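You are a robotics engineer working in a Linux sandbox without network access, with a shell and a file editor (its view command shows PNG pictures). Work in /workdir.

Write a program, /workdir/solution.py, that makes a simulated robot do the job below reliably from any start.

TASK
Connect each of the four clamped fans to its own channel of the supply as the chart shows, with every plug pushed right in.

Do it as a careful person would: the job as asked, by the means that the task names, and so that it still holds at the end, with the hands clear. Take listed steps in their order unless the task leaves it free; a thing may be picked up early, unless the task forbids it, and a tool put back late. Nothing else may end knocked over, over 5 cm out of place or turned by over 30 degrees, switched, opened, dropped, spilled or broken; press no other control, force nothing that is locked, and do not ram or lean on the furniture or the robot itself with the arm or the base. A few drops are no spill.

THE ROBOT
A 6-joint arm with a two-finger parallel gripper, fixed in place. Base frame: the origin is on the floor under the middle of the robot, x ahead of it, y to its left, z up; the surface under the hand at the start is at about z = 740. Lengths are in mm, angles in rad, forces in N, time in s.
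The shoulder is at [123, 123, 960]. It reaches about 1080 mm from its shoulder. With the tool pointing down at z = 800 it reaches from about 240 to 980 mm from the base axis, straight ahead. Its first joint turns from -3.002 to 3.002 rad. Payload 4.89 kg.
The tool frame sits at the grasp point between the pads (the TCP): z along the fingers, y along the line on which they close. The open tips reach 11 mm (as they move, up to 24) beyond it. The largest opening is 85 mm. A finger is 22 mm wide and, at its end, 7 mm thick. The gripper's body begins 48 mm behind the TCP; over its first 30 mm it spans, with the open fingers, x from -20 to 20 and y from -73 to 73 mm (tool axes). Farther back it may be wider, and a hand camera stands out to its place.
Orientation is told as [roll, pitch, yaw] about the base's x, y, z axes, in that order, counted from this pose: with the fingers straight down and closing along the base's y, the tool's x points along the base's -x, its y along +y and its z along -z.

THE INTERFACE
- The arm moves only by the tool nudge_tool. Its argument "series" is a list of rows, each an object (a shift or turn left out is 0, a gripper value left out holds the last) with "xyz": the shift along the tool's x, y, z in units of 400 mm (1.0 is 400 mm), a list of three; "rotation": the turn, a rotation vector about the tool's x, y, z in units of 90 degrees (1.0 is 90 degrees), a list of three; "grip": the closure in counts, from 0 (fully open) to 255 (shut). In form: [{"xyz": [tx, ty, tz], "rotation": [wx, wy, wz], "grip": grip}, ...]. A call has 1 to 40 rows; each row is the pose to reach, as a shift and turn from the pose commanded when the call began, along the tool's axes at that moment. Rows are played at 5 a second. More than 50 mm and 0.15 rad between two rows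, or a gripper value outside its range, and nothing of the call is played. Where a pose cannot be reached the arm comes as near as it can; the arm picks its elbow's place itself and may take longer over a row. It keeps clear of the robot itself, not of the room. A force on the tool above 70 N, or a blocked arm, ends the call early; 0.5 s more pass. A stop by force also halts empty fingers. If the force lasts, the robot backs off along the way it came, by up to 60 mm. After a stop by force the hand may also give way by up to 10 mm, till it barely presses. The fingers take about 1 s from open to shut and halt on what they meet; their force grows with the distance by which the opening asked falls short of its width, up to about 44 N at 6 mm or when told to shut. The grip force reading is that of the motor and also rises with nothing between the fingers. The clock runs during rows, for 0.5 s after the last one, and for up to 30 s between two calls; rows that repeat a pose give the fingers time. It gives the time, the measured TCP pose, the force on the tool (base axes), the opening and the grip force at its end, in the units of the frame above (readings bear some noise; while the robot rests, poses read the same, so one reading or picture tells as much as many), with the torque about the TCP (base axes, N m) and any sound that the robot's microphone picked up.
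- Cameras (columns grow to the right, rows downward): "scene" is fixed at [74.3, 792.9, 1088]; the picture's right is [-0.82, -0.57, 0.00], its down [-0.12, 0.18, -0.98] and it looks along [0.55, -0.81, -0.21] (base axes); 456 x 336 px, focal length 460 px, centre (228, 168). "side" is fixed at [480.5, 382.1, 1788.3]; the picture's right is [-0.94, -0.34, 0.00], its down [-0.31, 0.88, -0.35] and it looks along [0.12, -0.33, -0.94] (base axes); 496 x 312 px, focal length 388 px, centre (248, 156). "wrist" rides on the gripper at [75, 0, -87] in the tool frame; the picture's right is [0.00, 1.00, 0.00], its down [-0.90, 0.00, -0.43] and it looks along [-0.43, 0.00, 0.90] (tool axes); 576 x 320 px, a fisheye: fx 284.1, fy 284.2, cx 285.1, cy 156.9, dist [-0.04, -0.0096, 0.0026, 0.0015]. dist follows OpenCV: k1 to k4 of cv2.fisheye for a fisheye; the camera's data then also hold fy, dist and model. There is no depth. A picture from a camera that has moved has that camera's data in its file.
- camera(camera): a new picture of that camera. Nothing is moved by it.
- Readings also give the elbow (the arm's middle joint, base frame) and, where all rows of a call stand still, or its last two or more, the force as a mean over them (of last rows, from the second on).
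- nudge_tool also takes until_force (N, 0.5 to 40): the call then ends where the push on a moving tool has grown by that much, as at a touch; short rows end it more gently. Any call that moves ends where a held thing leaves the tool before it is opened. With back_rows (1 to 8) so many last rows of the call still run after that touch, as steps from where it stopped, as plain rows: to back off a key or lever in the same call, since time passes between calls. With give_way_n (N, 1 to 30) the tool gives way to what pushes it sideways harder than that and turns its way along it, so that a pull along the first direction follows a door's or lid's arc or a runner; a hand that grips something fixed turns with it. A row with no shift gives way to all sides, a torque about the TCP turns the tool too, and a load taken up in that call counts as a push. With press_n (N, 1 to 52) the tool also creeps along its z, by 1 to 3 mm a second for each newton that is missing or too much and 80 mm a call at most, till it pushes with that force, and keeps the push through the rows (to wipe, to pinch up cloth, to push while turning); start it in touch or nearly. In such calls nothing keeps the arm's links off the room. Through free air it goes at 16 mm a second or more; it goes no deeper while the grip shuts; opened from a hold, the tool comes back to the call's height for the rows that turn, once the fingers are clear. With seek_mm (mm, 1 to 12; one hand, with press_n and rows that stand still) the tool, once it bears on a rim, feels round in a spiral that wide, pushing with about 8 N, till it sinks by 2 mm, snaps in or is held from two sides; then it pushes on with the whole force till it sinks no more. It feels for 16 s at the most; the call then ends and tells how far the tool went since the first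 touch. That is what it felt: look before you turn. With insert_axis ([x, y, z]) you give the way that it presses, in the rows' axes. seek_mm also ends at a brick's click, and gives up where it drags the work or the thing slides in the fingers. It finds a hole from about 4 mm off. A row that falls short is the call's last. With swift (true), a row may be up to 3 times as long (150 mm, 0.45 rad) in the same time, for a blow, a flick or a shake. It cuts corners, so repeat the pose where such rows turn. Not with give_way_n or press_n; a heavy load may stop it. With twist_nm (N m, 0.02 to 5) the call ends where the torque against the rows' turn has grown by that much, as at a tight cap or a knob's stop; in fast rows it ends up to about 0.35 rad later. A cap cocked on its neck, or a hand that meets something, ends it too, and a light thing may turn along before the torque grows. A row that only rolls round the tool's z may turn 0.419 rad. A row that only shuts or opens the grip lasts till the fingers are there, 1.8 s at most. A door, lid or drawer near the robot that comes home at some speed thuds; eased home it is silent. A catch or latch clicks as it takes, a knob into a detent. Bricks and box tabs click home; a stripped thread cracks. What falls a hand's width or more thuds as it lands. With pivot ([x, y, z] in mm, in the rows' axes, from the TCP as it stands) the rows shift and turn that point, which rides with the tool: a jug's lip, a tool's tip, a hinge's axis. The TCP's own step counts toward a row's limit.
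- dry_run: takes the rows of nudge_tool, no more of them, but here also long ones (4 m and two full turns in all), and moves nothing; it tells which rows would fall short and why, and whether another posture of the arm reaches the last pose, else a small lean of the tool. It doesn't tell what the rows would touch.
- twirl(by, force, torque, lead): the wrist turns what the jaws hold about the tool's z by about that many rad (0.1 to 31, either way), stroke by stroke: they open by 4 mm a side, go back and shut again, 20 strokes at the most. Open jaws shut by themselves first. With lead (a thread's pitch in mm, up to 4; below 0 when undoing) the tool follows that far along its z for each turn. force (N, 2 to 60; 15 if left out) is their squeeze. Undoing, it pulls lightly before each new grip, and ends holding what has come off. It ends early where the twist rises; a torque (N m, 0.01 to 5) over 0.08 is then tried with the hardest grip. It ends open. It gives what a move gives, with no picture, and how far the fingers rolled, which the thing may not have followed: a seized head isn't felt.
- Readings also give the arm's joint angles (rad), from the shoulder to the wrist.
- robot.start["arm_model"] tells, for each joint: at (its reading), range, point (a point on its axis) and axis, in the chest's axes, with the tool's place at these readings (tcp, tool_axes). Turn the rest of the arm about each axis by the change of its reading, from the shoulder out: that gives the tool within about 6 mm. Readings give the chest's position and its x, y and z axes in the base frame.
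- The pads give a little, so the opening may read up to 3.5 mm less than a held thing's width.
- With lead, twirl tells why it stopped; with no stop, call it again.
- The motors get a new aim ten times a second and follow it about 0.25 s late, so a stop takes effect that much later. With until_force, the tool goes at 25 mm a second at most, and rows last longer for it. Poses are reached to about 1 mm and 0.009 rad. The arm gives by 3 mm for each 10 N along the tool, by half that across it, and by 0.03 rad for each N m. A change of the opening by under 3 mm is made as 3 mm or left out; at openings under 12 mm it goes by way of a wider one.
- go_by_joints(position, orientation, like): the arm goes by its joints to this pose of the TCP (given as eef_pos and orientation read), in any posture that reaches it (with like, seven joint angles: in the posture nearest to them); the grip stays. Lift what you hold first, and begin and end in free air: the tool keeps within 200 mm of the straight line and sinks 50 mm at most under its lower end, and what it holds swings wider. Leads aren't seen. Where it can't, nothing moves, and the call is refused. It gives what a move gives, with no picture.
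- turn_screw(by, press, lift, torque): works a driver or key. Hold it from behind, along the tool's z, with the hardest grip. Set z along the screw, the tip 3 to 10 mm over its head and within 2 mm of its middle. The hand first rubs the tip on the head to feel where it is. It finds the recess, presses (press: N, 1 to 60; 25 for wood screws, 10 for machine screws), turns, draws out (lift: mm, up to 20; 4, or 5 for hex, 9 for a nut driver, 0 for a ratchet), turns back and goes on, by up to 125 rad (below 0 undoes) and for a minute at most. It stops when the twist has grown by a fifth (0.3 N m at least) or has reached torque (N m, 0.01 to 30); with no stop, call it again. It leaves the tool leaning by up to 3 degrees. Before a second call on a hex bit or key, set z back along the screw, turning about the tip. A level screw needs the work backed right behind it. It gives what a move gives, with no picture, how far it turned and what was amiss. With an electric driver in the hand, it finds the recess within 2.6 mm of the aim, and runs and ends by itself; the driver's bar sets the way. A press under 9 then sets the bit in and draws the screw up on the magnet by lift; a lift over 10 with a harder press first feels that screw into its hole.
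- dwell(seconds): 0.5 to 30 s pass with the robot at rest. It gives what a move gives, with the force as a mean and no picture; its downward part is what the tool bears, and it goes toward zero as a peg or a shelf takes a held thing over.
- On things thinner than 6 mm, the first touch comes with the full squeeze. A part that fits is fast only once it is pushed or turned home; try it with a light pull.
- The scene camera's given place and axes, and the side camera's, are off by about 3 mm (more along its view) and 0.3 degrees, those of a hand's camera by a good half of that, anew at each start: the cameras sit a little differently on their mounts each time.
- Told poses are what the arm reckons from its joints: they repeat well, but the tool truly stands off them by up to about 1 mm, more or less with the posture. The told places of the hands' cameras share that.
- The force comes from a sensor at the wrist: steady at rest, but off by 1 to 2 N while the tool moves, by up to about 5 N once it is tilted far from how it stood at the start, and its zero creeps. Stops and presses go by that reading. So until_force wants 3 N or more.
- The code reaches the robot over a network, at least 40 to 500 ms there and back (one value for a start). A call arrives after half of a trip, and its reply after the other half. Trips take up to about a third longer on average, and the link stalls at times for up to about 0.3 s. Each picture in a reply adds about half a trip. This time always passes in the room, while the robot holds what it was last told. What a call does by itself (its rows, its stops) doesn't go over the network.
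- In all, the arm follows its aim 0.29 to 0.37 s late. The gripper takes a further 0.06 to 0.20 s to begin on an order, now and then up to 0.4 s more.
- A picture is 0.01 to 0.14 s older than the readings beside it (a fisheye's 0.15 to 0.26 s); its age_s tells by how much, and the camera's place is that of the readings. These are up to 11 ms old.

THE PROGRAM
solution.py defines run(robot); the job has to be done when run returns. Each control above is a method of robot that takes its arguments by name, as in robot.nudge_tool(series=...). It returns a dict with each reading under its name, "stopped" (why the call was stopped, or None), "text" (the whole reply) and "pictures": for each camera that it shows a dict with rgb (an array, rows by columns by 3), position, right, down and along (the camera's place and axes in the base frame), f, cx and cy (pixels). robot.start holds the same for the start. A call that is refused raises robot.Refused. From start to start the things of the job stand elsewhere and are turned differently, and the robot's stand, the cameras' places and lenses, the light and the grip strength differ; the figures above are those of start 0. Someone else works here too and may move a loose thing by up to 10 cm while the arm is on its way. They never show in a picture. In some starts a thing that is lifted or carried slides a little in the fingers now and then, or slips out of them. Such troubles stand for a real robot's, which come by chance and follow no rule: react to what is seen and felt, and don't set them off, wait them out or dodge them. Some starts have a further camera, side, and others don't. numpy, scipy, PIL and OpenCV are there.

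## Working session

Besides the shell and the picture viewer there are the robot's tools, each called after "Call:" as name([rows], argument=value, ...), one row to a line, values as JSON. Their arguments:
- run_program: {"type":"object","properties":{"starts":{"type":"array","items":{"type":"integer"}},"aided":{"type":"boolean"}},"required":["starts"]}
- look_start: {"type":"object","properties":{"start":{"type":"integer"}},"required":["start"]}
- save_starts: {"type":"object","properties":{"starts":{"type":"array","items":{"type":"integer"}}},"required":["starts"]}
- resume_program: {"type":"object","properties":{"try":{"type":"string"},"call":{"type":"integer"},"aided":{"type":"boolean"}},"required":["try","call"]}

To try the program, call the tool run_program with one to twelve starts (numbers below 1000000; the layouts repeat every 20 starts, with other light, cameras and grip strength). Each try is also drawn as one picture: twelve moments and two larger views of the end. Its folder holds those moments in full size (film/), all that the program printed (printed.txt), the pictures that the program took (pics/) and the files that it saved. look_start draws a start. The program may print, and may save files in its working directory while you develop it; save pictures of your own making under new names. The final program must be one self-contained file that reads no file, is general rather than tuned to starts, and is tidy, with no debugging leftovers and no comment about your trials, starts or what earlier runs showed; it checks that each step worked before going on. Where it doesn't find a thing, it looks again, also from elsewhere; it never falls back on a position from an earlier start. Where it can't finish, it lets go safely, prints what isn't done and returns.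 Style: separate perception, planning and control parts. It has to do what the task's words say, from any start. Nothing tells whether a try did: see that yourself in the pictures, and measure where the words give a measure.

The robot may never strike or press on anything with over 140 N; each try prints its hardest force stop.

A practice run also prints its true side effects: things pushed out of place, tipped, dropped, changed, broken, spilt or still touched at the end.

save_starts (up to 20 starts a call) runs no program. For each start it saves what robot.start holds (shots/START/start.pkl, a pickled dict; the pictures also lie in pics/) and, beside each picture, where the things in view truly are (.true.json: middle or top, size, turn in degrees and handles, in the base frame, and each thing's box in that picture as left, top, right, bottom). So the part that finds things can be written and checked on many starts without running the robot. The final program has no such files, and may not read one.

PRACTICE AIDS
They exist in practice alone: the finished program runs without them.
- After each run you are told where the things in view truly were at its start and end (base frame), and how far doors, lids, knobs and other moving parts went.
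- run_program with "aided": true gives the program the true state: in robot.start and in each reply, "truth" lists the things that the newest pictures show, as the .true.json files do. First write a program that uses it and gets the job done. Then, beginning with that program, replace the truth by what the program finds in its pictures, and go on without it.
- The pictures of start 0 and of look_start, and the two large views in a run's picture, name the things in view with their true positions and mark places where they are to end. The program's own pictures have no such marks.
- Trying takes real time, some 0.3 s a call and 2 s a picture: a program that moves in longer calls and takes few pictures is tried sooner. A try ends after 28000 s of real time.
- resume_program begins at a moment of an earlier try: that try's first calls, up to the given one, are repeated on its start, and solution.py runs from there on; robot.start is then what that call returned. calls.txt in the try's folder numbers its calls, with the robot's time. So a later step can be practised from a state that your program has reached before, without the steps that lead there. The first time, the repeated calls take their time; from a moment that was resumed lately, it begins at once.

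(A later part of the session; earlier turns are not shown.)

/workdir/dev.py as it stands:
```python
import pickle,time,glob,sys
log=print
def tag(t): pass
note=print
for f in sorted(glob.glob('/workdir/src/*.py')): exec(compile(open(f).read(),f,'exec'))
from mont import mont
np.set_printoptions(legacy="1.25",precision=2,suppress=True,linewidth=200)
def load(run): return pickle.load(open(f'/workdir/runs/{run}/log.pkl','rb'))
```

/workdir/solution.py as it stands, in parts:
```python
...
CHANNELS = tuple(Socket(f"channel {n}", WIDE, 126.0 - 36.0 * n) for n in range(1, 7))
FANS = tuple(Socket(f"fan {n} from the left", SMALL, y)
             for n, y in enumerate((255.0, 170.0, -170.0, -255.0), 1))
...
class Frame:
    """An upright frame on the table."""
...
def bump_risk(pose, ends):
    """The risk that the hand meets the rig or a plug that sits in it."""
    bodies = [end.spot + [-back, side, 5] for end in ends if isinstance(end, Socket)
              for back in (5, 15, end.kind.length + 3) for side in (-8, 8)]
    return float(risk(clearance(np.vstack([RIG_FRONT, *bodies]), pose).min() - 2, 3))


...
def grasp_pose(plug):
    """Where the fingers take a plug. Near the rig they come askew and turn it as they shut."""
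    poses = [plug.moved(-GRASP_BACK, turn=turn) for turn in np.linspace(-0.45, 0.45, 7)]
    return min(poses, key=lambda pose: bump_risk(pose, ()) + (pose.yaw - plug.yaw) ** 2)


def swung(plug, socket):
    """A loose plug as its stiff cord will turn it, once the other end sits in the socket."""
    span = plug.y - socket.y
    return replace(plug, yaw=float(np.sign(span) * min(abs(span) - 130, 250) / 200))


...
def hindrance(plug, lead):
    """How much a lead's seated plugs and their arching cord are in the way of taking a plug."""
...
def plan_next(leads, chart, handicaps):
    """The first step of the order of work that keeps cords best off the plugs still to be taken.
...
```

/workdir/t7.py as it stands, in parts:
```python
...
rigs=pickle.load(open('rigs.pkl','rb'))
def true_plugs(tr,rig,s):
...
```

```bash
cd /workdir && cat > t12.py <<'EOF'
exec(open('t7.py').read().split("if __name__")[0])
chart=dict(zip(FANS,[CHANNELS[i] for i in (2,0,1,4)]))
_l=[]
log=lambda *a: _l.append(a)
for s in range(20):
    run,idx=(f'008_start{s}',[7,8,9,10]) if s>=10 else (f'006_start{s}',[5,6])
    L=load(run); rig=Frame(*rigs[s][:3])
    T=true_plugs(max((L[i]['truth'] for i in idx),key=len),rig,s)
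    leads=[[w,m] for w,m in zip(T[0::2],T[1::2])]; out=[]
    while any(isinstance(e,Plug) for l in leads for e in l):
        H={e:0 for l in leads for e in l if isinstance(e,Plug)}
        i,side,sock=plan_next(leads,chart,H); p=leads[i][side]
        h=sum(hindrance(p,tuple(l)) for l in leads); b=bump_risk(grasp_pose(p),[e for l in leads for e in l])
        out.append(f"{i}{'ws'[side]}({p.x:.0f},{p.y:.0f})>{sock.y:.0f}"+(f" !{h:.1f}/{b:.1f}" if h>0.15 else ""))
        leads[i][side]=sock
        if isinstance(leads[i][1-side],Plug): leads[i][1-side]=swung(leads[i][1-side],sock)
    print(s,' '.join(out))
EOF
python t12.py; cat src/*.py dev_tail.py > solution.py
```

```text
0 1s(-47,116)>170 1w(-57,32)>90 2w(-90,-14)>54 2s(-63,-94)>-170 0w(-54,245)>18 0s(-70,327)>255 3w(-156,-147)>-54 3s(-147,-230)>-255
1 1s(-91,129)>170 1w(-129,55)>90 0s(-39,312)>255 2w(-89,-23)>54 0w(-66,233)>18 !0.5/0.0 2s(-61,-103)>-170 3w(-139,-172)>-54 3s(-120,-254)>-255
2 1s(-142,109)>255 0s(-70,158)>170 0w(-45,78)>90 1w(-125,27)>18 2w(-93,-30)>54 3w(-69,-228)>-54 2s(-76,-113)>-170 3s(-63,-311)>-255
3 1s(-104,121)>255 0w(-123,177)>90 1w(-137,45)>18 2w(-122,-39)>54 3w(-139,-196)>-54 2s(-93,-118)>-170 0s(-138,260)>170 3s(-96,-268)>-255
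4 0s(-159,171)>255 1s(-50,4)>170 2w(-79,-33)>54 0w(-185,91)>18 !0.4/0.0 1w(-82,-73)>90 3w(-53,-231)>-54 2s(-78,-117)>-170 3s(-83,-310)>-255
5 1w(-96,71)>90 2w(-84,-27)>54 0w(-60,210)>18 3w(-149,-83)>-54 2s(-86,-111)>-170 1s(-103,154)>170 0s(-89,290)>255 3s(-187,-159)>-255
6 1s(-46,96)>170 1w(-86,23)>90 2w(-61,-24)>54 3w(-106,-155)>-54 3s(-58,-223)>-255 2s(-58,-108)>-170 0w(-118,161)>18 !0.4/0.0 0s(-148,241)>255
7 1w(-59,82)>90 2w(-58,-12)>54 0w(-177,174)>18 !0.2/0.0 1s(-50,166)>170 0s(-124,240)>255 3w(-109,-145)>-54 2s(-102,-84)>-170 !0.3/0.0 3s(-107,-229)>-255
8 1w(-85,52)>90 2s(-152,-92)>-170 2w(-120,-15)>54 3w(-85,-229)>-54 3s(-117,-307)>-255 0w(-171,185)>18 1s(-111,132)>170 0s(-131,259)>255
9 1s(-66,136)>170 1w(-107,63)>90 0w(-66,232)>18 0s(-70,316)>255 2w(-135,-62)>54 3w(-53,-206)>-54 3s(-61,-289)>-255 2s(-108,-140)>-170
10 1w(-75,62)>90 2w(-56,-4)>54 0s(-39,266)>255 0w(-49,182)>18 3w(-98,-138)>-54 3s(-112,-221)>-255 2s(-105,-72)>-170 !0.4/0.0 1s(-90,145)>170
11 1w(-51,43)>90 0s(-46,272)>255 0w(-74,193)>18 1s(-79,122)>170 !0.2/0.0 2s(-53,-146)>-170 2w(-55,-62)>54 3w(-138,-214)>-54 3s(-98,-288)>-255
12 1w(-48,63)>18 0w(-142,82)>90 1s(-75,142)>255 0s(-177,160)>170 3s(-159,-165)>-255 2s(-103,-109)>-170 2w(-59,-38)>54 3w(-198,-91)>-54
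13 1s(-59,107)>170 1w(-51,23)>90 3s(-192,-224)>-255 2w(-73,-23)>54 2s(-49,-104)>-170 3w(-146,-152)>-54 !0.3/0.0 0w(-164,179)>18 !0.2/0.0 0s(-114,247)>255
14 1s(-84,105)>170 1w(-72,22)>90 2w(-113,-42)>54 2s(-78,-118)>-170 3w(-104,-228)>-54 3s(-74,-306)>-255 0w(-118,159)>18 !0.4/0.0 0s(-100,241)>255
15 1s(-44,113)>255 0w(-154,176)>90 1w(-80,38)>18 3s(-181,-154)>-255 2s(-132,-110)>-170 3w(-165,-72)>-54 2w(-162,-24)>54 0s(-130,256)>170 !0.2/0.0
16 0s(-180,243)>255 1w(-85,41)>90 2s(-57,-100)>-170 2w(-43,-17)>54 0w(-145,167)>18 1s(-78,125)>170 !0.2/0.0 3w(-81,-228)>-54 3s(-64,-311)>-255
17 2w(-43,33)>54 2s(-53,-50)>-170 0w(-141,156)>18 1w(-45,125)>90 1s(-51,209)>170 0s(-138,240)>255 3w(-82,-145)>-54 !0.5/0.0 3s(-119,-220)>-255
18 0w(-153,155)>18 1w(-94,91)>90 1s(-61,168)>170 0s(-166,236)>255 2w(-116,-44)>54 3w(-129,-177)>-54 2s(-84,-122)>-170 3s(-160,-257)>-255
19 1s(-39,101)>170 1w(-41,17)>90 0w(-72,208)>18 !0.5/0.0 0s(-47,289)>255 2w(-114,-36)>54 3w(-126,-205)>-54 2s(-106,-120)>-170 3s(-126,-289)>-255
```

Call:
run_program(starts=[1,6], aided=true)

```text
start 1: the program ran to its end; ended at 573 s after 316 calls; force stops 0; side effects: none; picture: runs/010_start1/film.png
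truly, at the start (base frame, mm): charging lead middle [526.0, 260.0, 742.0]; wide plug middle [624.0, 183.0, 745.0], turned -109.0 degrees; small plug middle [650.0, 262.0, 744.0], turned -109.0 degrees; charging lead middle [474.0, 94.0, 742.0]; wide plug middle [561.0, 5.0, 745.0], turned -116.0 degrees; small plug middle [598.0, 80.0, 744.0], turned -116.0 degrees; charging lead middle [503.0, -151.0, 742.0]; wide plug middle [601.0, -73.0, 745.0], turned -71.0 degrees; small plug middle [628.0, -153.0, 744.0], turned -71.0 degrees; charging lead middle [446.0, -290.0, 742.0]; wide plug middle [551.0, -222.0, 745.0], turned -77.0 degrees; small plug middle [569.0, -304.0, 744.0], turned -77.0 degrees
truly, at the end (base frame, mm): charging lead middle [574.0, 90.0, 769.0]; wide plug middle [675.0, -32.0, 786.0], turned -90.0 degrees; small plug middle [675.0, 205.0, 794.0], turned -90.0 degrees; charging lead middle [562.0, 87.0, 764.0]; wide plug middle [675.0, 40.0, 786.0], turned -90.0 degrees; small plug middle [675.0, 120.0, 794.0], turned -90.0 degrees; charging lead middle [573.0, -108.0, 765.0]; wide plug middle [675.0, 4.0, 786.0], turned -90.0 degrees; small plug middle [675.0, -220.0, 794.0], turned -90.0 degrees; charging lead middle [569.0, -204.0, 765.0]; wide plug middle [675.0, -104.0, 786.0], turned -90.0 degrees; small plug middle [675.0, -305.0, 794.0], turned -90.0 degrees; channel chart middle [971.0, -50.0, 873.0], turned -90.0 degrees
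All four fans are connected as the chart shows.
real 499 cpu 50
s170 ok6.9 w90 ok8.6 s255 ok7.3 w54 ok8.0 s-170 ok6.4 w-54 ok8.0 s-255 ok6.7 w18 ok8.6

start 6: the program ran to its end; ended at 588 s after 318 calls; force stops 0; side effects: none; picture: runs/010_start6/film.png
truly, at the start (base frame, mm): charging lead middle [447.0, 109.0, 743.0]; wide plug middle [572.0, 111.0, 746.0], turned -69.0 degrees; small plug middle [541.0, 190.0, 744.0], turned -69.0 degrees; charging lead middle [520.0, 65.0, 742.0]; wide plug middle [604.0, -27.0, 745.0], turned -118.0 degrees; small plug middle [643.0, 47.0, 744.0], turned -118.0 degrees; charging lead middle [513.0, -119.0, 742.0]; wide plug middle [629.0, -74.0, 745.0], turned -88.0 degrees; small plug middle [631.0, -158.0, 744.0], turned -88.0 degrees; charging lead middle [511.0, -305.0, 742.0]; wide plug middle [584.0, -205.0, 745.0], turned -56.0 degrees; small plug middle [631.0, -274.0, 744.0], turned -56.0 degrees
truly, at the end (base frame, mm): charging lead middle [574.0, 87.0, 767.0]; wide plug middle [675.0, -32.0, 786.0], turned -90.0 degrees; small plug middle [675.0, 205.0, 794.0], turned -90.0 degrees; charging lead middle [568.0, 78.0, 758.0]; wide plug middle [675.0, 40.0, 786.0], turned -90.0 degrees; small plug middle [675.0, 120.0, 794.0], turned -90.0 degrees; charging lead middle [573.0, -107.0, 764.0]; wide plug middle [675.0, 4.0, 786.0], turned -90.0 degrees; small plug middle [675.0, -220.0, 794.0], turned -90.0 degrees; charging lead middle [569.0, -207.0, 765.0]; wide plug middle [675.0, -104.0, 786.0], turned -90.0 degrees; small plug middle [675.0, -305.0, 794.0], turned -90.0 degrees; channel chart middle [971.0, -50.0, 873.0], turned -90.0 degrees
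All four fans are connected as the chart shows.
real 524 cpu 50
s170 ok6.0 s-255 ok6.4 s255 ok6.3 w90 ok7.8 w54 ok8.9 w-54 ok8.5 s-170 ok6.3 w18 land40,8F:0.19 ok8.8
```

Call:
run_program(starts=[17,19], aided=true)

```text
start 17: the program ran to its end; ended at 579 s after 318 calls; force stops 0; side effects: none; picture: runs/011_start17/film.png
truly, at the start (base frame, mm): charging lead middle [433.0, 102.0, 743.0]; wide plug middle [549.0, 56.0, 745.0], turned -92.0 degrees; small plug middle [551.0, 140.0, 744.0], turned -92.0 degrees; charging lead middle [524.0, 57.0, 742.0]; wide plug middle [645.0, 25.0, 745.0], turned -85.0 degrees; small plug middle [638.0, 109.0, 744.0], turned -85.0 degrees; charging lead middle [525.0, -93.0, 742.0]; wide plug middle [647.0, -67.0, 745.0], turned -98.0 degrees; small plug middle [636.0, -150.0, 744.0], turned -98.0 degrees; charging lead middle [485.0, -229.0, 742.0]; wide plug middle [608.0, -245.0, 745.0], turned -117.0 degrees; small plug middle [570.0, -319.0, 744.0], turned -117.0 degrees
truly, at the end (base frame, mm): charging lead middle [573.0, 36.0, 770.0]; wide plug middle [675.0, -82.0, 786.0], turned -90.0 degrees; small plug middle [675.0, 155.0, 794.0], turned -90.0 degrees; charging lead middle [563.0, 38.0, 764.0]; wide plug middle [675.0, -10.0, 786.0], turned -90.0 degrees; small plug middle [675.0, 70.0, 794.0], turned -90.0 degrees; charging lead middle [572.0, -158.0, 765.0]; wide plug middle [675.0, -46.0, 786.0], turned -90.0 degrees; small plug middle [675.0, -270.0, 794.0], turned -90.0 degrees; charging lead middle [569.0, -259.0, 765.0]; wide plug middle [675.0, -154.0, 786.0], turned -90.0 degrees; small plug middle [675.0, -355.0, 794.0], turned -90.0 degrees; channel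 chart middle [971.0, -100.0, 873.0], turned -90.0 degrees
All four fans are connected as the chart shows.
real 448 cpu 46
w54 ok7.5 s-255 ok7.1 s-170 ok6.9 w90 ok8.6 w18 land0,-24:0.12 ok8.3 s170 ok6.8 s255 ok7.2 w-54 land-0,24:0.12 ok8.3

start 19: the program ran to its end; ended at 518 s after 316 calls; force stops 0; side effects: none; picture: runs/011_start19/film.png
truly, at the start (base frame, mm): charging lead middle [567.0, 332.0, 742.0]; wide plug middle [668.0, 258.0, 745.0], turned -106.0 degrees; small plug middle [692.0, 339.0, 744.0], turned -106.0 degrees; charging lead middle [582.0, 110.0, 742.0]; wide plug middle [699.0, 67.0, 745.0], turned -91.0 degrees; small plug middle [700.0, 151.0, 744.0], turned -91.0 degrees; charging lead middle [512.0, -39.0, 742.0]; wide plug middle [626.0, 14.0, 745.0], turned -85.0 degrees; small plug middle [633.0, -70.0, 744.0], turned -85.0 degrees; charging lead middle [496.0, -196.0, 742.0]; wide plug middle [614.0, -155.0, 745.0], turned -91.0 degrees; small plug middle [613.0, -239.0, 744.0], turned -91.0 degrees
truly, at the end (base frame, mm): charging lead middle [623.0, 186.0, 768.0]; wide plug middle [725.0, 68.0, 785.0], turned -90.0 degrees; small plug middle [725.0, 305.0, 794.0], turned -90.0 degrees; charging lead middle [613.0, 190.0, 763.0]; wide plug middle [725.0, 140.0, 786.0], turned -90.0 degrees; small plug middle [725.0, 220.0, 794.0], turned -90.0 degrees; charging lead middle [622.0, -7.0, 765.0]; wide plug middle [725.0, 104.0, 786.0], turned -90.0 degrees; small plug middle [725.0, -120.0, 794.0], turned -90.0 degrees; charging lead middle [619.0, -104.0, 765.0]; wide plug middle [725.0, -4.0, 786.0], turned -90.0 degrees; small plug middle [725.0, -205.0, 794.0], turned -90.0 degrees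; channel chart middle [1021.0, 50.0, 873.0], turned -90.0 degrees
All four fans are connected as the chart shows.
real 423 cpu 44
s170 ok6.2 w90 ok8.6 w18 ok9.3 s255 ok6.5 w54 ok8.9 w-54 ok9.9 s-170 ok7.3 s-255 ok8.2
```

Call:
run_program(starts=[102,103,104,105], aided=true)

```text
start 102: the program ran to its end; ended at 635 s after 316 calls; force stops 0; side effects: none; picture: runs/012_start102/film.png
truly, at the start (base frame, mm): charging lead middle [522.0, 176.0, 742.0]; wide plug middle [645.0, 178.0, 745.0], turned -73.0 degrees; small plug middle [619.0, 258.0, 744.0], turned -73.0 degrees; charging lead middle [440.0, 150.0, 743.0]; wide plug middle [565.0, 127.0, 745.0], turned -82.0 degrees; small plug middle [547.0, 209.0, 745.0], turned -81.0 degrees; charging lead middle [490.0, 6.0, 742.0]; wide plug middle [597.0, 70.0, 745.0], turned -79.0 degrees; small plug middle [613.0, -13.0, 744.0], turned -79.0 degrees; charging lead middle [507.0, -177.0, 742.0]; wide plug middle [621.0, -128.0, 745.0], turned -87.0 degrees; small plug middle [626.0, -211.0, 744.0], turned -87.0 degrees
truly, at the end (base frame, mm): charging lead middle [562.0, 237.0, 764.0]; wide plug middle [675.0, 190.0, 786.0], turned -90.0 degrees; small plug middle [675.0, 270.0, 794.0], turned -90.0 degrees; charging lead middle [573.0, 238.0, 769.0]; wide plug middle [675.0, 118.0, 786.0], turned -90.0 degrees; small plug middle [675.0, 355.0, 794.0], turned -90.0 degrees; charging lead middle [572.0, 40.0, 765.0]; wide plug middle [675.0, 154.0, 786.0], turned -90.0 degrees; small plug middle [675.0, -70.0, 794.0], turned -90.0 degrees; charging lead middle [569.0, -54.0, 765.0]; wide plug middle [675.0, 46.0, 786.0], turned -90.0 degrees; small plug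 middle [675.0, -155.0, 794.0], turned -90.0 degrees; channel chart middle [971.0, 100.0, 873.0], turned -90.0 degrees
All four fans are connected as the chart shows.
real 475 cpu 72
s-170 ok7.4 s170 ok7.6 s255 ok6.9 w90 ok9.2 w18 ok9.0 w54 ok9.4 w-54 ok9.1 s-255 ok7.7

start 103: the program ran to its end; ended at 599 s after 317 calls; force stops 0; side effects: none; picture: runs/012_start103/film.png
truly, at the start (base frame, mm): charging lead middle [594.0, 244.0, 744.0]; wide plug middle [717.0, 227.0, 746.0], turned -78.0 degrees; small plug middle [701.0, 310.0, 744.0], turned -78.0 degrees; charging lead middle [611.0, 180.0, 742.0]; wide plug middle [703.0, 95.0, 745.0], turned -112.0 degrees; small plug middle [735.0, 172.0, 744.0], turned -110.0 degrees; charging lead middle [622.0, -69.0, 742.0]; wide plug middle [718.0, 11.0, 745.0], turned -70.0 degrees; small plug middle [746.0, -69.0, 744.0], turned -70.0 degrees; charging lead middle [620.0, -242.0, 742.0]; wide plug middle [701.0, -146.0, 745.0], turned -60.0 degrees; small plug middle [743.0, -219.0, 744.0], turned -60.0 degrees
truly, at the end (base frame, mm): charging lead middle [712.0, 172.0, 764.0]; wide plug middle [825.0, 140.0, 786.0], turned -90.0 degrees; small plug middle [825.0, 220.0, 794.0], turned -90.0 degrees; charging lead middle [725.0, 187.0, 765.0]; wide plug middle [825.0, 68.0, 786.0], turned -90.0 degrees; small plug middle [825.0, 305.0, 794.0], turned -90.0 degrees; charging lead middle [722.0, -10.0, 766.0]; wide plug middle [825.0, 104.0, 786.0], turned -90.0 degrees; small plug middle [825.0, -120.0, 794.0], turned -90.0 degrees; charging lead middle [719.0, -107.0, 765.0]; wide plug middle [825.0, -4.0, 786.0], turned -90.0 degrees; small plug middle [825.0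, -205.0, 794.0], turned -90.0 degrees; channel chart middle [1123.0, 57.0, 873.0], turned -90.0 degrees
All four fans are connected as the chart shows.
real 456 cpu 73
s-170 ok6.1 s-255 ok5.8 s255 land12,-0:0.06 ok6.3 w90 ok8.1 w18 ok8.5 w54 ok8.1 s170 ok6.3 w-54 ok7.8

start 104: the program ran to its end; ended at 603 s after 318 calls; force stops 0; side effects: none; picture: runs/012_start104/film.png
truly, at the start (base frame, mm): charging lead middle [456.0, 167.0, 742.0]; wide plug middle [555.0, 91.0, 745.0], turned -107.0 degrees; small plug middle [580.0, 171.0, 744.0], turned -107.0 degrees; charging lead middle [564.0, 9.0, 743.0]; wide plug middle [658.0, -73.0, 745.0], turned -107.0 degrees; small plug middle [689.0, 5.0, 744.0], turned -110.0 degrees; charging lead middle [543.0, -75.0, 742.0]; wide plug middle [661.0, -33.0, 745.0], turned -90.0 degrees; small plug middle [660.0, -117.0, 744.0], turned -90.0 degrees; charging lead middle [562.0, -227.0, 742.0]; wide plug middle [687.0, -231.0, 745.0], turned -112.0 degrees; small plug middle [656.0, -309.0, 744.0], turned -112.0 degrees
truly, at the end (base frame, mm): charging lead middle [625.0, 138.0, 765.0]; wide plug middle [725.0, 18.0, 786.0], turned -90.0 degrees; small plug middle [725.0, 255.0, 794.0], turned -90.0 degrees; charging lead middle [612.0, 140.0, 765.0]; wide plug middle [725.0, 90.0, 785.0], turned -90.0 degrees; small plug middle [725.0, 170.0, 794.0], turned -90.0 degrees; charging lead middle [623.0, -57.0, 764.0]; wide plug middle [725.0, 54.0, 786.0], turned -90.0 degrees; small plug middle [725.0, -170.0, 794.0], turned -90.0 degrees; charging lead middle [619.0, -154.0, 765.0]; wide plug middle [725.0, -54.0, 786.0], turned -90.0 degrees; small plug middle [725.0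, -255.0, 794.0], turned -90.0 degrees; channel chart middle [1021.0, 0.0, 873.0], turned -90.0 degrees
All four fans are connected as the chart shows.
real 470 cpu 70
s255 ok6.0 s170 ok6.1 w54 land-0,16:0.08 ok8.2 w18 ok8.5 w90 ok8.3 w-54 ok8.6 s-170 ok6.8 s-255 ok7.2

start 105: the program ran to its end; ended at 655 s after 332 calls; force stops 0; side effects: none; picture: runs/012_start105/film.png
truly, at the start (base frame, mm): charging lead middle [655.0, 208.0, 742.0]; wide plug middle [780.0, 210.0, 745.0], turned -69.0 degrees; small plug middle [750.0, 289.0, 744.0], turned -69.0 degrees; charging lead middle [623.0, 102.0, 742.0]; wide plug middle [744.0, 71.0, 745.0], turned -85.0 degrees; small plug middle [736.0, 154.0, 744.0], turned -85.0 degrees; charging lead middle [637.0, -65.0, 742.0]; wide plug middle [756.0, -27.0, 745.0], turned -92.0 degrees; small plug middle [753.0, -111.0, 744.0], turned -92.0 degrees; charging lead middle [567.0, -67.0, 743.0]; wide plug middle [691.0, -83.0, 745.0], turned -117.0 degrees; small plug middle [652.0, -158.0, 744.0], turned -117.0 degrees
truly, at the end (base frame, mm): charging lead middle [723.0, 137.0, 770.0]; wide plug middle [825.0, 18.0, 786.0], turned -90.0 degrees; small plug middle [825.0, 255.0, 794.0], turned -90.0 degrees; charging lead middle [713.0, 118.0, 765.0]; wide plug middle [825.0, 90.0, 786.0], turned -90.0 degrees; small plug middle [825.0, 170.0, 794.0], turned -90.0 degrees; charging lead middle [723.0, -57.0, 764.0]; wide plug middle [825.0, 54.0, 786.0], turned -90.0 degrees; small plug middle [825.0, -170.0, 794.0], turned -90.0 degrees; charging lead middle [719.0, -157.0, 765.0]; wide plug middle [825.0, -54.0, 786.0], turned -90.0 degrees; small plug middle [825.0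, -255.0, 794.0], turned -90.0 degrees; channel chart middle [1121.0, 0.0, 873.0], turned -90.0 degrees
All four fans are connected as the chart shows.
real 489 cpu 72
w90 ok8.5 w54 ok8.8 w18 ok8.7 s255 ok8.1 s-255 ok6.4 s170 ok7.3 w-54 land40,-0F:0.15 ok8.6 s-170 ok6.5
```

Call:
run_program(starts=[107,108,109,110], aided=true)

```text
start 107: the program ran to its end; ended at 629 s after 331 calls; force stops 0; side effects: none; picture: runs/013_start107/film.png
truly, at the start (base frame, mm): charging lead middle [596.0, 280.0, 742.0]; wide plug middle [663.0, 174.0, 745.0], turned -128.0 degrees; small plug middle [714.0, 241.0, 744.0], turned -128.0 degrees; charging lead middle [671.0, 136.0, 744.0]; wide plug middle [781.0, 82.0, 745.0], turned -95.0 degrees; small plug middle [789.0, 166.0, 744.0], turned -95.0 degrees; charging lead middle [660.0, 15.0, 742.0]; wide plug middle [782.0, -11.0, 745.0], turned -122.0 degrees; small plug middle [737.0, -82.0, 744.0], turned -122.0 degrees; charging lead middle [614.0, -189.0, 742.0]; wide plug middle [731.0, -145.0, 745.0], turned -89.0 degrees; small plug middle [732.0, -229.0, 744.0], turned -89.0 degrees
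truly, at the end (base frame, mm): charging lead middle [725.0, 136.0, 765.0]; wide plug middle [825.0, 18.0, 786.0], turned -90.0 degrees; small plug middle [825.0, 255.0, 794.0], turned -90.0 degrees; charging lead middle [726.0, 88.0, 775.0]; wide plug middle [825.0, 90.0, 786.0], turned -90.0 degrees; small plug middle [825.0, 170.0, 794.0], turned -90.0 degrees; charging lead middle [723.0, -61.0, 764.0]; wide plug middle [825.0, 54.0, 786.0], turned -90.0 degrees; small plug middle [825.0, -170.0, 794.0], turned -90.0 degrees; charging lead middle [719.0, -154.0, 765.0]; wide plug middle [825.0, -54.0, 786.0], turned -90.0 degrees; small plug middle [825.0, -255.0, 794.0], turned -90.0 degrees; channel chart middle [1121.0, 0.0, 873.0], turned -90.0 degrees
All four fans are connected as the chart shows.
real 517 cpu 79
w90 ok8.9 s170 ok6.8 w54 ok9.2 w-54 ok10.0 s-170 ok7.2 s-255 ok7.4 w18 land-12,8:0.07 ok12.4 s255 ok7.9

start 108: the program ran to its end; ended at 596 s after 317 calls; force stops 0; side effects: none; picture: runs/013_start108/film.png
truly, at the start (base frame, mm): charging lead middle [535.0, 227.0, 742.0]; wide plug middle [619.0, 135.0, 745.0], turned -118.0 degrees; small plug middle [658.0, 210.0, 744.0], turned -118.0 degrees; charging lead middle [579.0, 7.0, 742.0]; wide plug middle [705.0, 2.0, 745.0], turned -78.0 degrees; small plug middle [678.0, 81.0, 744.0], turned -70.0 degrees; charging lead middle [545.0, -57.0, 744.0]; wide plug middle [670.0, -65.0, 745.0], turned -114.0 degrees; small plug middle [637.0, -141.0, 744.0], turned -115.0 degrees; charging lead middle [580.0, -273.0, 742.0]; wide plug middle [705.0, -279.0, 745.0], turned -113.0 degrees; small plug middle [672.0, -356.0, 744.0], turned -113.0 degrees
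truly, at the end (base frame, mm): charging lead middle [673.0, 86.0, 770.0]; wide plug middle [775.0, -32.0, 786.0], turned -90.0 degrees; small plug middle [775.0, 205.0, 794.0], turned -90.0 degrees; charging lead middle [663.0, 87.0, 764.0]; wide plug middle [775.0, 40.0, 786.0], turned -90.0 degrees; small plug middle [775.0, 120.0, 794.0], turned -90.0 degrees; charging lead middle [673.0, -110.0, 765.0]; wide plug middle [775.0, 4.0, 786.0], turned -90.0 degrees; small plug middle [775.0, -220.0, 794.0], turned -90.0 degrees; charging lead middle [669.0, -204.0, 765.0]; wide plug middle [775.0, -104.0, 786.0], turned -90.0 degrees; small plug middle [775.0, -305.0, 794.0], turned -90.0 degrees; channel chart middle [1071.0, -50.0, 873.0], turned -90.0 degrees
All four fans are connected as the chart shows.
real 490 cpu 77
w90 ok9.0 s-170 ok7.2 w54 ok9.0 w18 ok8.7 s170 ok7.3 s255 ok7.8 w-54 ok9.0 s-255 ok7.1

start 109: the program ran to its end; ended at 650 s after 316 calls; force stops 0; side effects: none; picture: runs/013_start109/film.png
truly, at the start (base frame, mm): charging lead middle [704.0, 167.0, 742.0]; wide plug middle [824.0, 132.0, 745.0], turned -86.0 degrees; small plug middle [818.0, 216.0, 744.0], turned -86.0 degrees; charging lead middle [700.0, 57.0, 742.0]; wide plug middle [783.0, -36.0, 745.0], turned -119.0 degrees; small plug middle [823.0, 38.0, 744.0], turned -119.0 degrees; charging lead middle [660.0, -244.0, 742.0]; wide plug middle [755.0, -162.0, 745.0], turned -55.0 degrees; small plug middle [781.0, -239.0, 744.0], turned -75.0 degrees; charging lead middle [716.0, -340.0, 742.0]; wide plug middle [837.0, -306.0, 745.0], turned -93.0 degrees; small plug middle [828.0, -389.0, 744.0], turned -96.0 degrees
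truly, at the end (base frame, mm): charging lead middle [773.0, 36.0, 769.0]; wide plug middle [875.0, -82.0, 786.0], turned -90.0 degrees; small plug middle [875.0, 155.0, 794.0], turned -90.0 degrees; charging lead middle [762.0, 38.0, 764.0]; wide plug middle [875.0, -10.0, 786.0], turned -90.0 degrees; small plug middle [875.0, 70.0, 794.0], turned -90.0 degrees; charging lead middle [773.0, -157.0, 765.0]; wide plug middle [875.0, -46.0, 786.0], turned -90.0 degrees; small plug middle [875.0, -270.0, 794.0], turned -90.0 degrees; charging lead middle [769.0, -254.0, 765.0]; wide plug middle [875.0, -154.0, 786.0], turned -90.0 degrees; small plug middle [875.0, -355.0, 794.0], turned -90.0 degrees; channel chart middle [1173.0, -106.0, 873.0], turned -90.0 degrees
All four fans are connected as the chart shows.
real 499 cpu 74
s170 ok6.7 w90 ok8.5 w18 ok9.5 s255 ok7.7 w54 ok9.5 w-54 ok8.9 s-170 ok7.0 s-255 ok7.0

start 110: the program ran to its end; ended at 571 s after 317 calls; force stops 0; side effects: none; picture: runs/013_start110/film.png
truly, at the start (base frame, mm): charging lead middle [629.0, 237.0, 742.0]; wide plug middle [741.0, 182.0, 745.0], turned -96.0 degrees; small plug middle [750.0, 266.0, 744.0], turned -96.0 degrees; charging lead middle [591.0, 84.0, 744.0]; wide plug middle [715.0, 62.0, 746.0], turned -80.0 degrees; small plug middle [699.0, 145.0, 744.0], turned -79.0 degrees; charging lead middle [617.0, 35.0, 742.0]; wide plug middle [734.0, -4.0, 745.0], turned -125.0 degrees; small plug middle [684.0, -71.0, 744.0], turned -125.0 degrees; charging lead middle [569.0, -159.0, 742.0]; wide plug middle [692.0, -138.0, 745.0], turned -100.0 degrees; small plug middle [677.0, -221.0, 744.0], turned -100.0 degrees
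truly, at the end (base frame, mm): charging lead middle [673.0, 138.0, 770.0]; wide plug middle [775.0, 18.0, 786.0], turned -90.0 degrees; small plug middle [775.0, 255.0, 794.0], turned -90.0 degrees; charging lead middle [663.0, 117.0, 764.0]; wide plug middle [775.0, 90.0, 786.0], turned -90.0 degrees; small plug middle [775.0, 170.0, 794.0], turned -90.0 degrees; charging lead middle [672.0, -58.0, 765.0]; wide plug middle [775.0, 54.0, 786.0], turned -90.0 degrees; small plug middle [775.0, -170.0, 794.0], turned -90.0 degrees; charging lead middle [669.0, -159.0, 764.0]; wide plug middle [775.0, -54.0, 786.0], turned -90.0 degrees; small plug middle [775.0, -255.0, 794.0], turned -90.0 degrees; channel chart middle [1071.0, 0.0, 873.0], turned -90.0 degrees
All four fans are connected as the chart shows.
real 482 cpu 78
w90 ok8.9 s255 ok6.5 s-255 ok7.2 s-170 ok6.6 w54 ok8.1 w18 ok8.9 s170 ok6.7 w-54 land-0,24:0.24 ok8.5
```

Call:
run_program(starts=[111,112,113,114], aided=true)

```text
start 111: the program ran to its end; ended at 581 s after 316 calls; force stops 0; side effects: none; picture: runs/014_start111/film.png
truly, at the start (base frame, mm): charging lead middle [719.0, 222.0, 742.0]; wide plug middle [816.0, 143.0, 745.0], turned -109.0 degrees; small plug middle [843.0, 222.0, 744.0], turned -109.0 degrees; charging lead middle [714.0, -8.0, 742.0]; wide plug middle [839.0, -7.0, 745.0], turned -70.0 degrees; small plug middle [810.0, 71.0, 744.0], turned -70.0 degrees; charging lead middle [718.0, -155.0, 742.0]; wide plug middle [835.0, -112.0, 745.0], turned -89.0 degrees; small plug middle [836.0, -196.0, 744.0], turned -89.0 degrees; charging lead middle [668.0, -356.0, 742.0]; wide plug middle [752.0, -264.0, 745.0], turned -62.0 degrees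; small plug middle [791.0, -339.0, 744.0], turned -62.0 degrees
truly, at the end (base frame, mm): charging lead middle [773.0, 88.0, 769.0]; wide plug middle [875.0, -32.0, 786.0], turned -90.0 degrees; small plug middle [875.0, 205.0, 794.0], turned -90.0 degrees; charging lead middle [763.0, 66.0, 764.0]; wide plug middle [875.0, 40.0, 786.0], turned -90.0 degrees; small plug middle [875.0, 120.0, 794.0], turned -90.0 degrees; charging lead middle [772.0, -110.0, 766.0]; wide plug middle [875.0, 4.0, 786.0], turned -90.0 degrees; small plug middle [875.0, -220.0, 794.0], turned -90.0 degrees; charging lead middle [769.0, -204.0, 765.0]; wide plug middle [875.0, -104.0, 786.0], turned -90.0 degrees; small plug middle [875.0, -305.0, 794.0], turned -90.0 degrees; channel chart middle [1171.0, -50.0, 873.0], turned -90.0 degrees
All four fans are connected as the chart shows.
real 474 cpu 77
w90 ok7.9 s255 ok6.7 s-170 ok7.4 w18 ok9.2 s170 ok6.6 w54 ok8.3 w-54 ok8.5 s-255 ok7.8

start 112: the program ran to its end; ended at 606 s after 319 calls; force stops 0; side effects: none; picture: runs/014_start112/film.png
truly, at the start (base frame, mm): charging lead middle [526.0, 17.0, 744.0]; wide plug middle [648.0, 32.0, 746.0], turned -61.0 degrees; small plug middle [612.0, 109.0, 744.0], turned -63.0 degrees; charging lead middle [617.0, 15.0, 745.0]; wide plug middle [742.0, 13.0, 745.0], turned -73.0 degrees; small plug middle [714.0, 93.0, 744.0], turned -71.0 degrees; charging lead middle [609.0, -62.0, 745.0]; wide plug middle [731.0, -88.0, 745.0], turned -120.0 degrees; small plug middle [686.0, -158.0, 744.0], turned -123.0 degrees; charging lead middle [506.0, -232.0, 742.0]; wide plug middle [592.0, -141.0, 745.0], turned -63.0 degrees; small plug middle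 [630.0, -216.0, 744.0], turned -63.0 degrees
truly, at the end (base frame, mm): charging lead middle [676.0, 38.0, 767.0]; wide plug middle [775.0, 40.0, 786.0], turned -90.0 degrees; small plug middle [775.0, 120.0, 794.0], turned -90.0 degrees; charging lead middle [675.0, 84.0, 764.0]; wide plug middle [775.0, -32.0, 786.0], turned -90.0 degrees; small plug middle [775.0, 205.0, 794.0], turned -90.0 degrees; charging lead middle [673.0, -104.0, 765.0]; wide plug middle [775.0, 4.0, 786.0], turned -90.0 degrees; small plug middle [775.0, -220.0, 794.0], turned -90.0 degrees; charging lead middle [669.0, -207.0, 765.0]; wide plug middle [775.0, -104.0, 786.0], turned -90.0 degrees; small plug middle [775.0, -305.0, 794.0], turned -90.0 degrees; channel chart middle [1071.0, -50.0, 873.0], turned -90.0 degrees
All four fans are connected as the chart shows.
real 510 cpu 77
w18 ok9.2 w90 ok9.5 s-255 ok7.5 s-170 ok6.8 s255 ok7.0 w54 land-0,-8:0.04 ok8.7 w-54 ok9.8 s170 land36,8F:0.22 ok7.2

start 113: the program ran to its end; ended at 897 s after 511 calls; force stops 0; side effects: none; picture: runs/014_start113/film.png
truly, at the start (base frame, mm): charging lead middle [605.0, 332.0, 742.0]; wide plug middle [676.0, 229.0, 745.0], turned -126.0 degrees; small plug middle [725.0, 297.0, 744.0], turned -126.0 degrees; charging lead middle [667.0, 103.0, 742.0]; wide plug middle [789.0, 73.0, 745.0], turned -84.0 degrees; small plug middle [780.0, 157.0, 744.0], turned -84.0 degrees; charging lead middle [665.0, -45.0, 742.0]; wide plug middle [767.0, 27.0, 745.0], turned -74.0 degrees; small plug middle [790.0, -54.0, 744.0], turned -74.0 degrees; charging lead middle [573.0, -72.0, 743.0]; wide plug middle [694.0, -103.0, 746.0], turned -124.0 degrees;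 small plug middle [647.0, -173.0, 744.0], turned -123.0 degrees
truly, at the end (base frame, mm): charging lead middle [674.0, 225.0, 758.0]; wide plug middle [727.0, 112.0, 747.0], turned -105.0 degrees; small plug middle [825.0, 305.0, 794.0], turned -90.0 degrees; charging lead middle [759.0, 162.0, 779.0]; wide plug middle [770.0, 246.0, 757.0], turned -112.0 degrees; small plug middle [825.0, 219.0, 794.0], turned -88.0 degrees; charging lead middle [729.0, 11.0, 766.0]; wide plug middle [825.0, 140.0, 786.0], turned -90.0 degrees; small plug middle [825.0, -120.0, 794.0], turned -90.0 degrees; charging lead middle [719.0, -108.0, 765.0]; wide plug middle [825.0, -4.0, 786.0], turned -90.0 degrees; small plug middle [825.0, -205.0, 794.0], turned -90.0 degrees; channel chart middle [1121.0, 68.0, 873.0], turned -90.0 degrees
Not done: too many attempts. Not connected: fan 3 from the left.
real 836 cpu 133
s170 ok5.7 s-255 ok6.5 w90 ok7.3 w54 ok7.6 s-170 ok6.1 w-54 ok8.3 w18 land-24,8:0.13 MISS-1.4 ok9.0 s255 ok6.3 s170 land12,8:0.41 MISS1.2 ok7.1 moved w90 HAUL s-170 land0,8:0.04 ok6.5 w90 ok7.7 EMPTY0.0 moved w54 HAUL s255 ok7.1 w54 land28,-0F:0.24 GAP0.0

start 114: the program ran to its end; ended at 552 s after 318 calls; force stops 0; side effects: none; picture: runs/014_start114/film.png
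truly, at the start (base frame, mm): charging lead middle [616.0, 324.0, 742.0]; wide plug middle [722.0, 258.0, 745.0], turned -102.0 degrees; small plug middle [740.0, 341.0, 744.0], turned -102.0 degrees; charging lead middle [646.0, 145.0, 742.0]; wide plug middle [768.0, 121.0, 745.0], turned -81.0 degrees; small plug middle [755.0, 204.0, 744.0], turned -81.0 degrees; charging lead middle [636.0, -28.0, 742.0]; wide plug middle [727.0, 58.0, 745.0], turned -66.0 degrees; small plug middle [761.0, -19.0, 744.0], turned -66.0 degrees; charging lead middle [640.0, -207.0, 742.0]; wide plug middle [736.0, -128.0, 745.0], turned -70.0 degrees; small plug middle [765.0, -207.0, 744.0], turned -70.0 degrees
truly, at the end (base frame, mm): charging lead middle [725.0, 238.0, 766.0]; wide plug middle [825.0, 118.0, 786.0], turned -90.0 degrees; small plug middle [825.0, 355.0, 794.0], turned -90.0 degrees; charging lead middle [712.0, 228.0, 765.0]; wide plug middle [825.0, 190.0, 786.0], turned -90.0 degrees; small plug middle [825.0, 270.0, 794.0], turned -90.0 degrees; charging lead middle [723.0, 40.0, 764.0]; wide plug middle [825.0, 154.0, 786.0], turned -90.0 degrees; small plug middle [825.0, -70.0, 794.0], turned -90.0 degrees; charging lead middle [719.0, -54.0, 765.0]; wide plug middle [825.0, 46.0, 786.0], turned -90.0 degrees; small plug middle [825.0, -155.0, 794.0], turned -90.0 degrees; channel chart middle [1121.0, 100.0, 873.0], turned -90.0 degrees
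All four fans are connected as the chart shows.
real 467 cpu 76
s-170 ok6.4 s170 land12,0:0.06 ok7.8 w90 ok8.5 w54 ok8.3 w-54 ok8.6 s-255 ok7.1 s255 ok7.4 w18 land0,-24:0.12 ok8.8
```

Call:
run_program(starts=[115,116,118,100], aided=true)

```text
start 115: the program ran to its end; ended at 643 s after 316 calls; force stops 0; side effects: none; picture: runs/015_start115/film.png
truly, at the start (base frame, mm): charging lead middle [485.0, 299.0, 742.0]; wide plug middle [586.0, 226.0, 745.0], turned -106.0 degrees; small plug middle [609.0, 306.0, 744.0], turned -106.0 degrees; charging lead middle [565.0, 158.0, 742.0]; wide plug middle [660.0, 88.0, 745.0], turned -115.0 degrees; small plug middle [694.0, 164.0, 744.0], turned -115.0 degrees; charging lead middle [476.0, -21.0, 743.0]; wide plug middle [578.0, 26.0, 745.0], turned -97.0 degrees; small plug middle [607.0, -60.0, 744.0], turned -88.0 degrees; charging lead middle [451.0, -40.0, 741.0]; wide plug middle [575.0, -22.0, 745.0], turned -101.0 degrees; small plug middle [558.0, -104.0, 744.0], turned -102.0 degrees
truly, at the end (base frame, mm): charging lead middle [612.0, 173.0, 764.0]; wide plug middle [725.0, 140.0, 786.0], turned -90.0 degrees; small plug middle [725.0, 220.0, 794.0], turned -90.0 degrees; charging lead middle [625.0, 182.0, 766.0]; wide plug middle [725.0, 68.0, 786.0], turned -90.0 degrees; small plug middle [725.0, 305.0, 794.0], turned -90.0 degrees; charging lead middle [622.0, -10.0, 766.0]; wide plug middle [725.0, 104.0, 786.0], turned -90.0 degrees; small plug middle [725.0, -120.0, 794.0], turned -90.0 degrees; charging lead middle [619.0, -107.0, 765.0]; wide plug middle [725.0, -4.0, 786.0], turned -90.0 degrees; small plug middle [725.0, -205.0, 794.0],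 turned -90.0 degrees; channel chart middle [1021.0, 50.0, 873.0], turned -90.0 degrees
All four fans are connected as the chart shows.
real 505 cpu 73
s255 ok6.9 w90 ok8.9 s-255 ok6.5 s-170 ok5.9 w-54 ok8.7 w18 ok8.8 w54 ok8.7 s170 ok6.5

start 116: the program ran to its end; ended at 692 s after 316 calls; force stops 0; side effects: none; picture: runs/015_start116/film.png
truly, at the start (base frame, mm): charging lead middle [471.0, 203.0, 743.0]; wide plug middle [595.0, 217.0, 746.0], turned -67.0 degrees; small plug middle [559.0, 292.0, 744.0], turned -64.0 degrees; charging lead middle [541.0, 143.0, 743.0]; wide plug middle [655.0, 91.0, 745.0], turned -94.0 degrees; small plug middle [661.0, 175.0, 744.0], turned -93.0 degrees; charging lead middle [574.0, 12.0, 742.0]; wide plug middle [697.0, 33.0, 745.0], turned -100.0 degrees; small plug middle [682.0, -50.0, 744.0], turned -100.0 degrees; charging lead middle [552.0, -243.0, 742.0]; wide plug middle [659.0, -178.0, 745.0], turned -79.0 degrees; small plug middle [675.0, -261.0, 744.0], turned -79.0 degrees
truly, at the end (base frame, mm): charging lead middle [625.0, 189.0, 766.0]; wide plug middle [725.0, 68.0, 786.0], turned -90.0 degrees; small plug middle [725.0, 305.0, 794.0], turned -90.0 degrees; charging lead middle [613.0, 170.0, 765.0]; wide plug middle [725.0, 140.0, 786.0], turned -90.0 degrees; small plug middle [725.0, 220.0, 794.0], turned -90.0 degrees; charging lead middle [623.0, -10.0, 764.0]; wide plug middle [725.0, 104.0, 786.0], turned -90.0 degrees; small plug middle [725.0, -120.0, 794.0], turned -90.0 degrees; charging lead middle [619.0, -104.0, 765.0]; wide plug middle [725.0, -4.0, 786.0], turned -90.0 degrees; small plug middle [725.0, -205.0, 795.0], turned -90.0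 degrees; channel chart middle [1021.0, 50.0, 873.0], turned -90.0 degrees
All four fans are connected as the chart shows.
real 521 cpu 72
s255 ok6.6 w90 ok8.1 s-170 ok7.1 w54 ok8.6 w18 ok8.2 w-54 ok8.6 s170 ok7.0 s-255 ok7.2

start 118: the program ran to its end; ended at 564 s after 316 calls; force stops 0; side effects: none; picture: runs/015_start118/film.png
truly, at the start (base frame, mm): charging lead middle [565.0, 170.0, 743.0]; wide plug middle [687.0, 155.0, 746.0], turned -77.0 degrees; small plug middle [673.0, 236.0, 745.0], turned -77.0 degrees; charging lead middle [654.0, 175.0, 743.0]; wide plug middle [746.0, 91.0, 745.0], turned -111.0 degrees; small plug middle [778.0, 169.0, 744.0], turned -113.0 degrees; charging lead middle [630.0, -123.0, 742.0]; wide plug middle [724.0, -44.0, 745.0], turned -71.0 degrees; small plug middle [755.0, -122.0, 744.0], turned -72.0 degrees; charging lead middle [587.0, -171.0, 744.0]; wide plug middle [711.0, -177.0, 746.0], turned -113.0 degrees; small plug middle [679.0, -256.0, 744.0], turned -112.0 degrees
truly, at the end (base frame, mm): charging lead middle [725.0, 136.0, 764.0]; wide plug middle [825.0, 18.0, 786.0], turned -90.0 degrees; small plug middle [825.0, 255.0, 794.0], turned -90.0 degrees; charging lead middle [716.0, 146.0, 763.0]; wide plug middle [825.0, 90.0, 786.0], turned -90.0 degrees; small plug middle [825.0, 170.0, 794.0], turned -90.0 degrees; charging lead middle [722.0, -58.0, 765.0]; wide plug middle [825.0, 54.0, 786.0], turned -90.0 degrees; small plug middle [825.0, -170.0, 794.0], turned -90.0 degrees; charging lead middle [719.0, -154.0, 765.0]; wide plug middle [825.0, -54.0, 786.0], turned -90.0 degrees; small plug middle [825.0, -255.0, 794.0], turned -90.0 degrees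; channel chart middle [1121.0, 0.0, 873.0], turned -90.0 degrees
All four fans are connected as the chart shows.
real 473 cpu 72
w18 ok7.7 w90 ok8.0 s170 ok5.7 s255 ok5.5 w54 ok7.8 w-54 ok7.9 s-170 ok6.0 s-255 ok6.2

start 100: the program ran to its end; ended at 584 s after 316 calls; force stops 0; side effects: none; picture: runs/015_start100/film.png
truly, at the start (base frame, mm): charging lead middle [562.0, 312.0, 742.0]; wide plug middle [686.0, 295.0, 745.0], turned -78.0 degrees; small plug middle [669.0, 377.0, 744.0], turned -78.0 degrees; charging lead middle [571.0, 137.0, 742.0]; wide plug middle [683.0, 82.0, 745.0], turned -96.0 degrees; small plug middle [692.0, 166.0, 744.0], turned -96.0 degrees; charging lead middle [551.0, -41.0, 742.0]; wide plug middle [650.0, 36.0, 745.0], turned -72.0 degrees; small plug middle [676.0, -44.0, 744.0], turned -72.0 degrees; charging lead middle [471.0, -151.0, 742.0]; wide plug middle [584.0, -97.0, 745.0], turned -84.0 degrees; small plug middle [592.0, -180.0, 744.0], turned -84.0 degrees
truly, at the end (base frame, mm): charging lead middle [623.0, 186.0, 770.0]; wide plug middle [725.0, 68.0, 786.0], turned -90.0 degrees; small plug middle [725.0, 305.0, 794.0], turned -90.0 degrees; charging lead middle [612.0, 189.0, 764.0]; wide plug middle [725.0, 140.0, 786.0], turned -90.0 degrees; small plug middle [725.0, 220.0, 794.0], turned -90.0 degrees; charging lead middle [623.0, -8.0, 764.0]; wide plug middle [725.0, 104.0, 786.0], turned -90.0 degrees; small plug middle [725.0, -120.0, 794.0], turned -90.0 degrees; charging lead middle [619.0, -104.0, 765.0]; wide plug middle [725.0, -4.0, 786.0], turned -90.0 degrees; small plug middle [725.0, -205.0, 794.0], turned -90.0 degrees; channel chart middle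 [1021.0, 50.0, 873.0], turned -90.0 degrees
All four fans are connected as the chart shows.
real 477 cpu 74
s170 ok6.0 w90 ok7.9 w54 ok8.4 s-170 ok6.2 w-54 ok8.3 s-255 ok6.2 w18 ok8.1 s255 ok6.3
```

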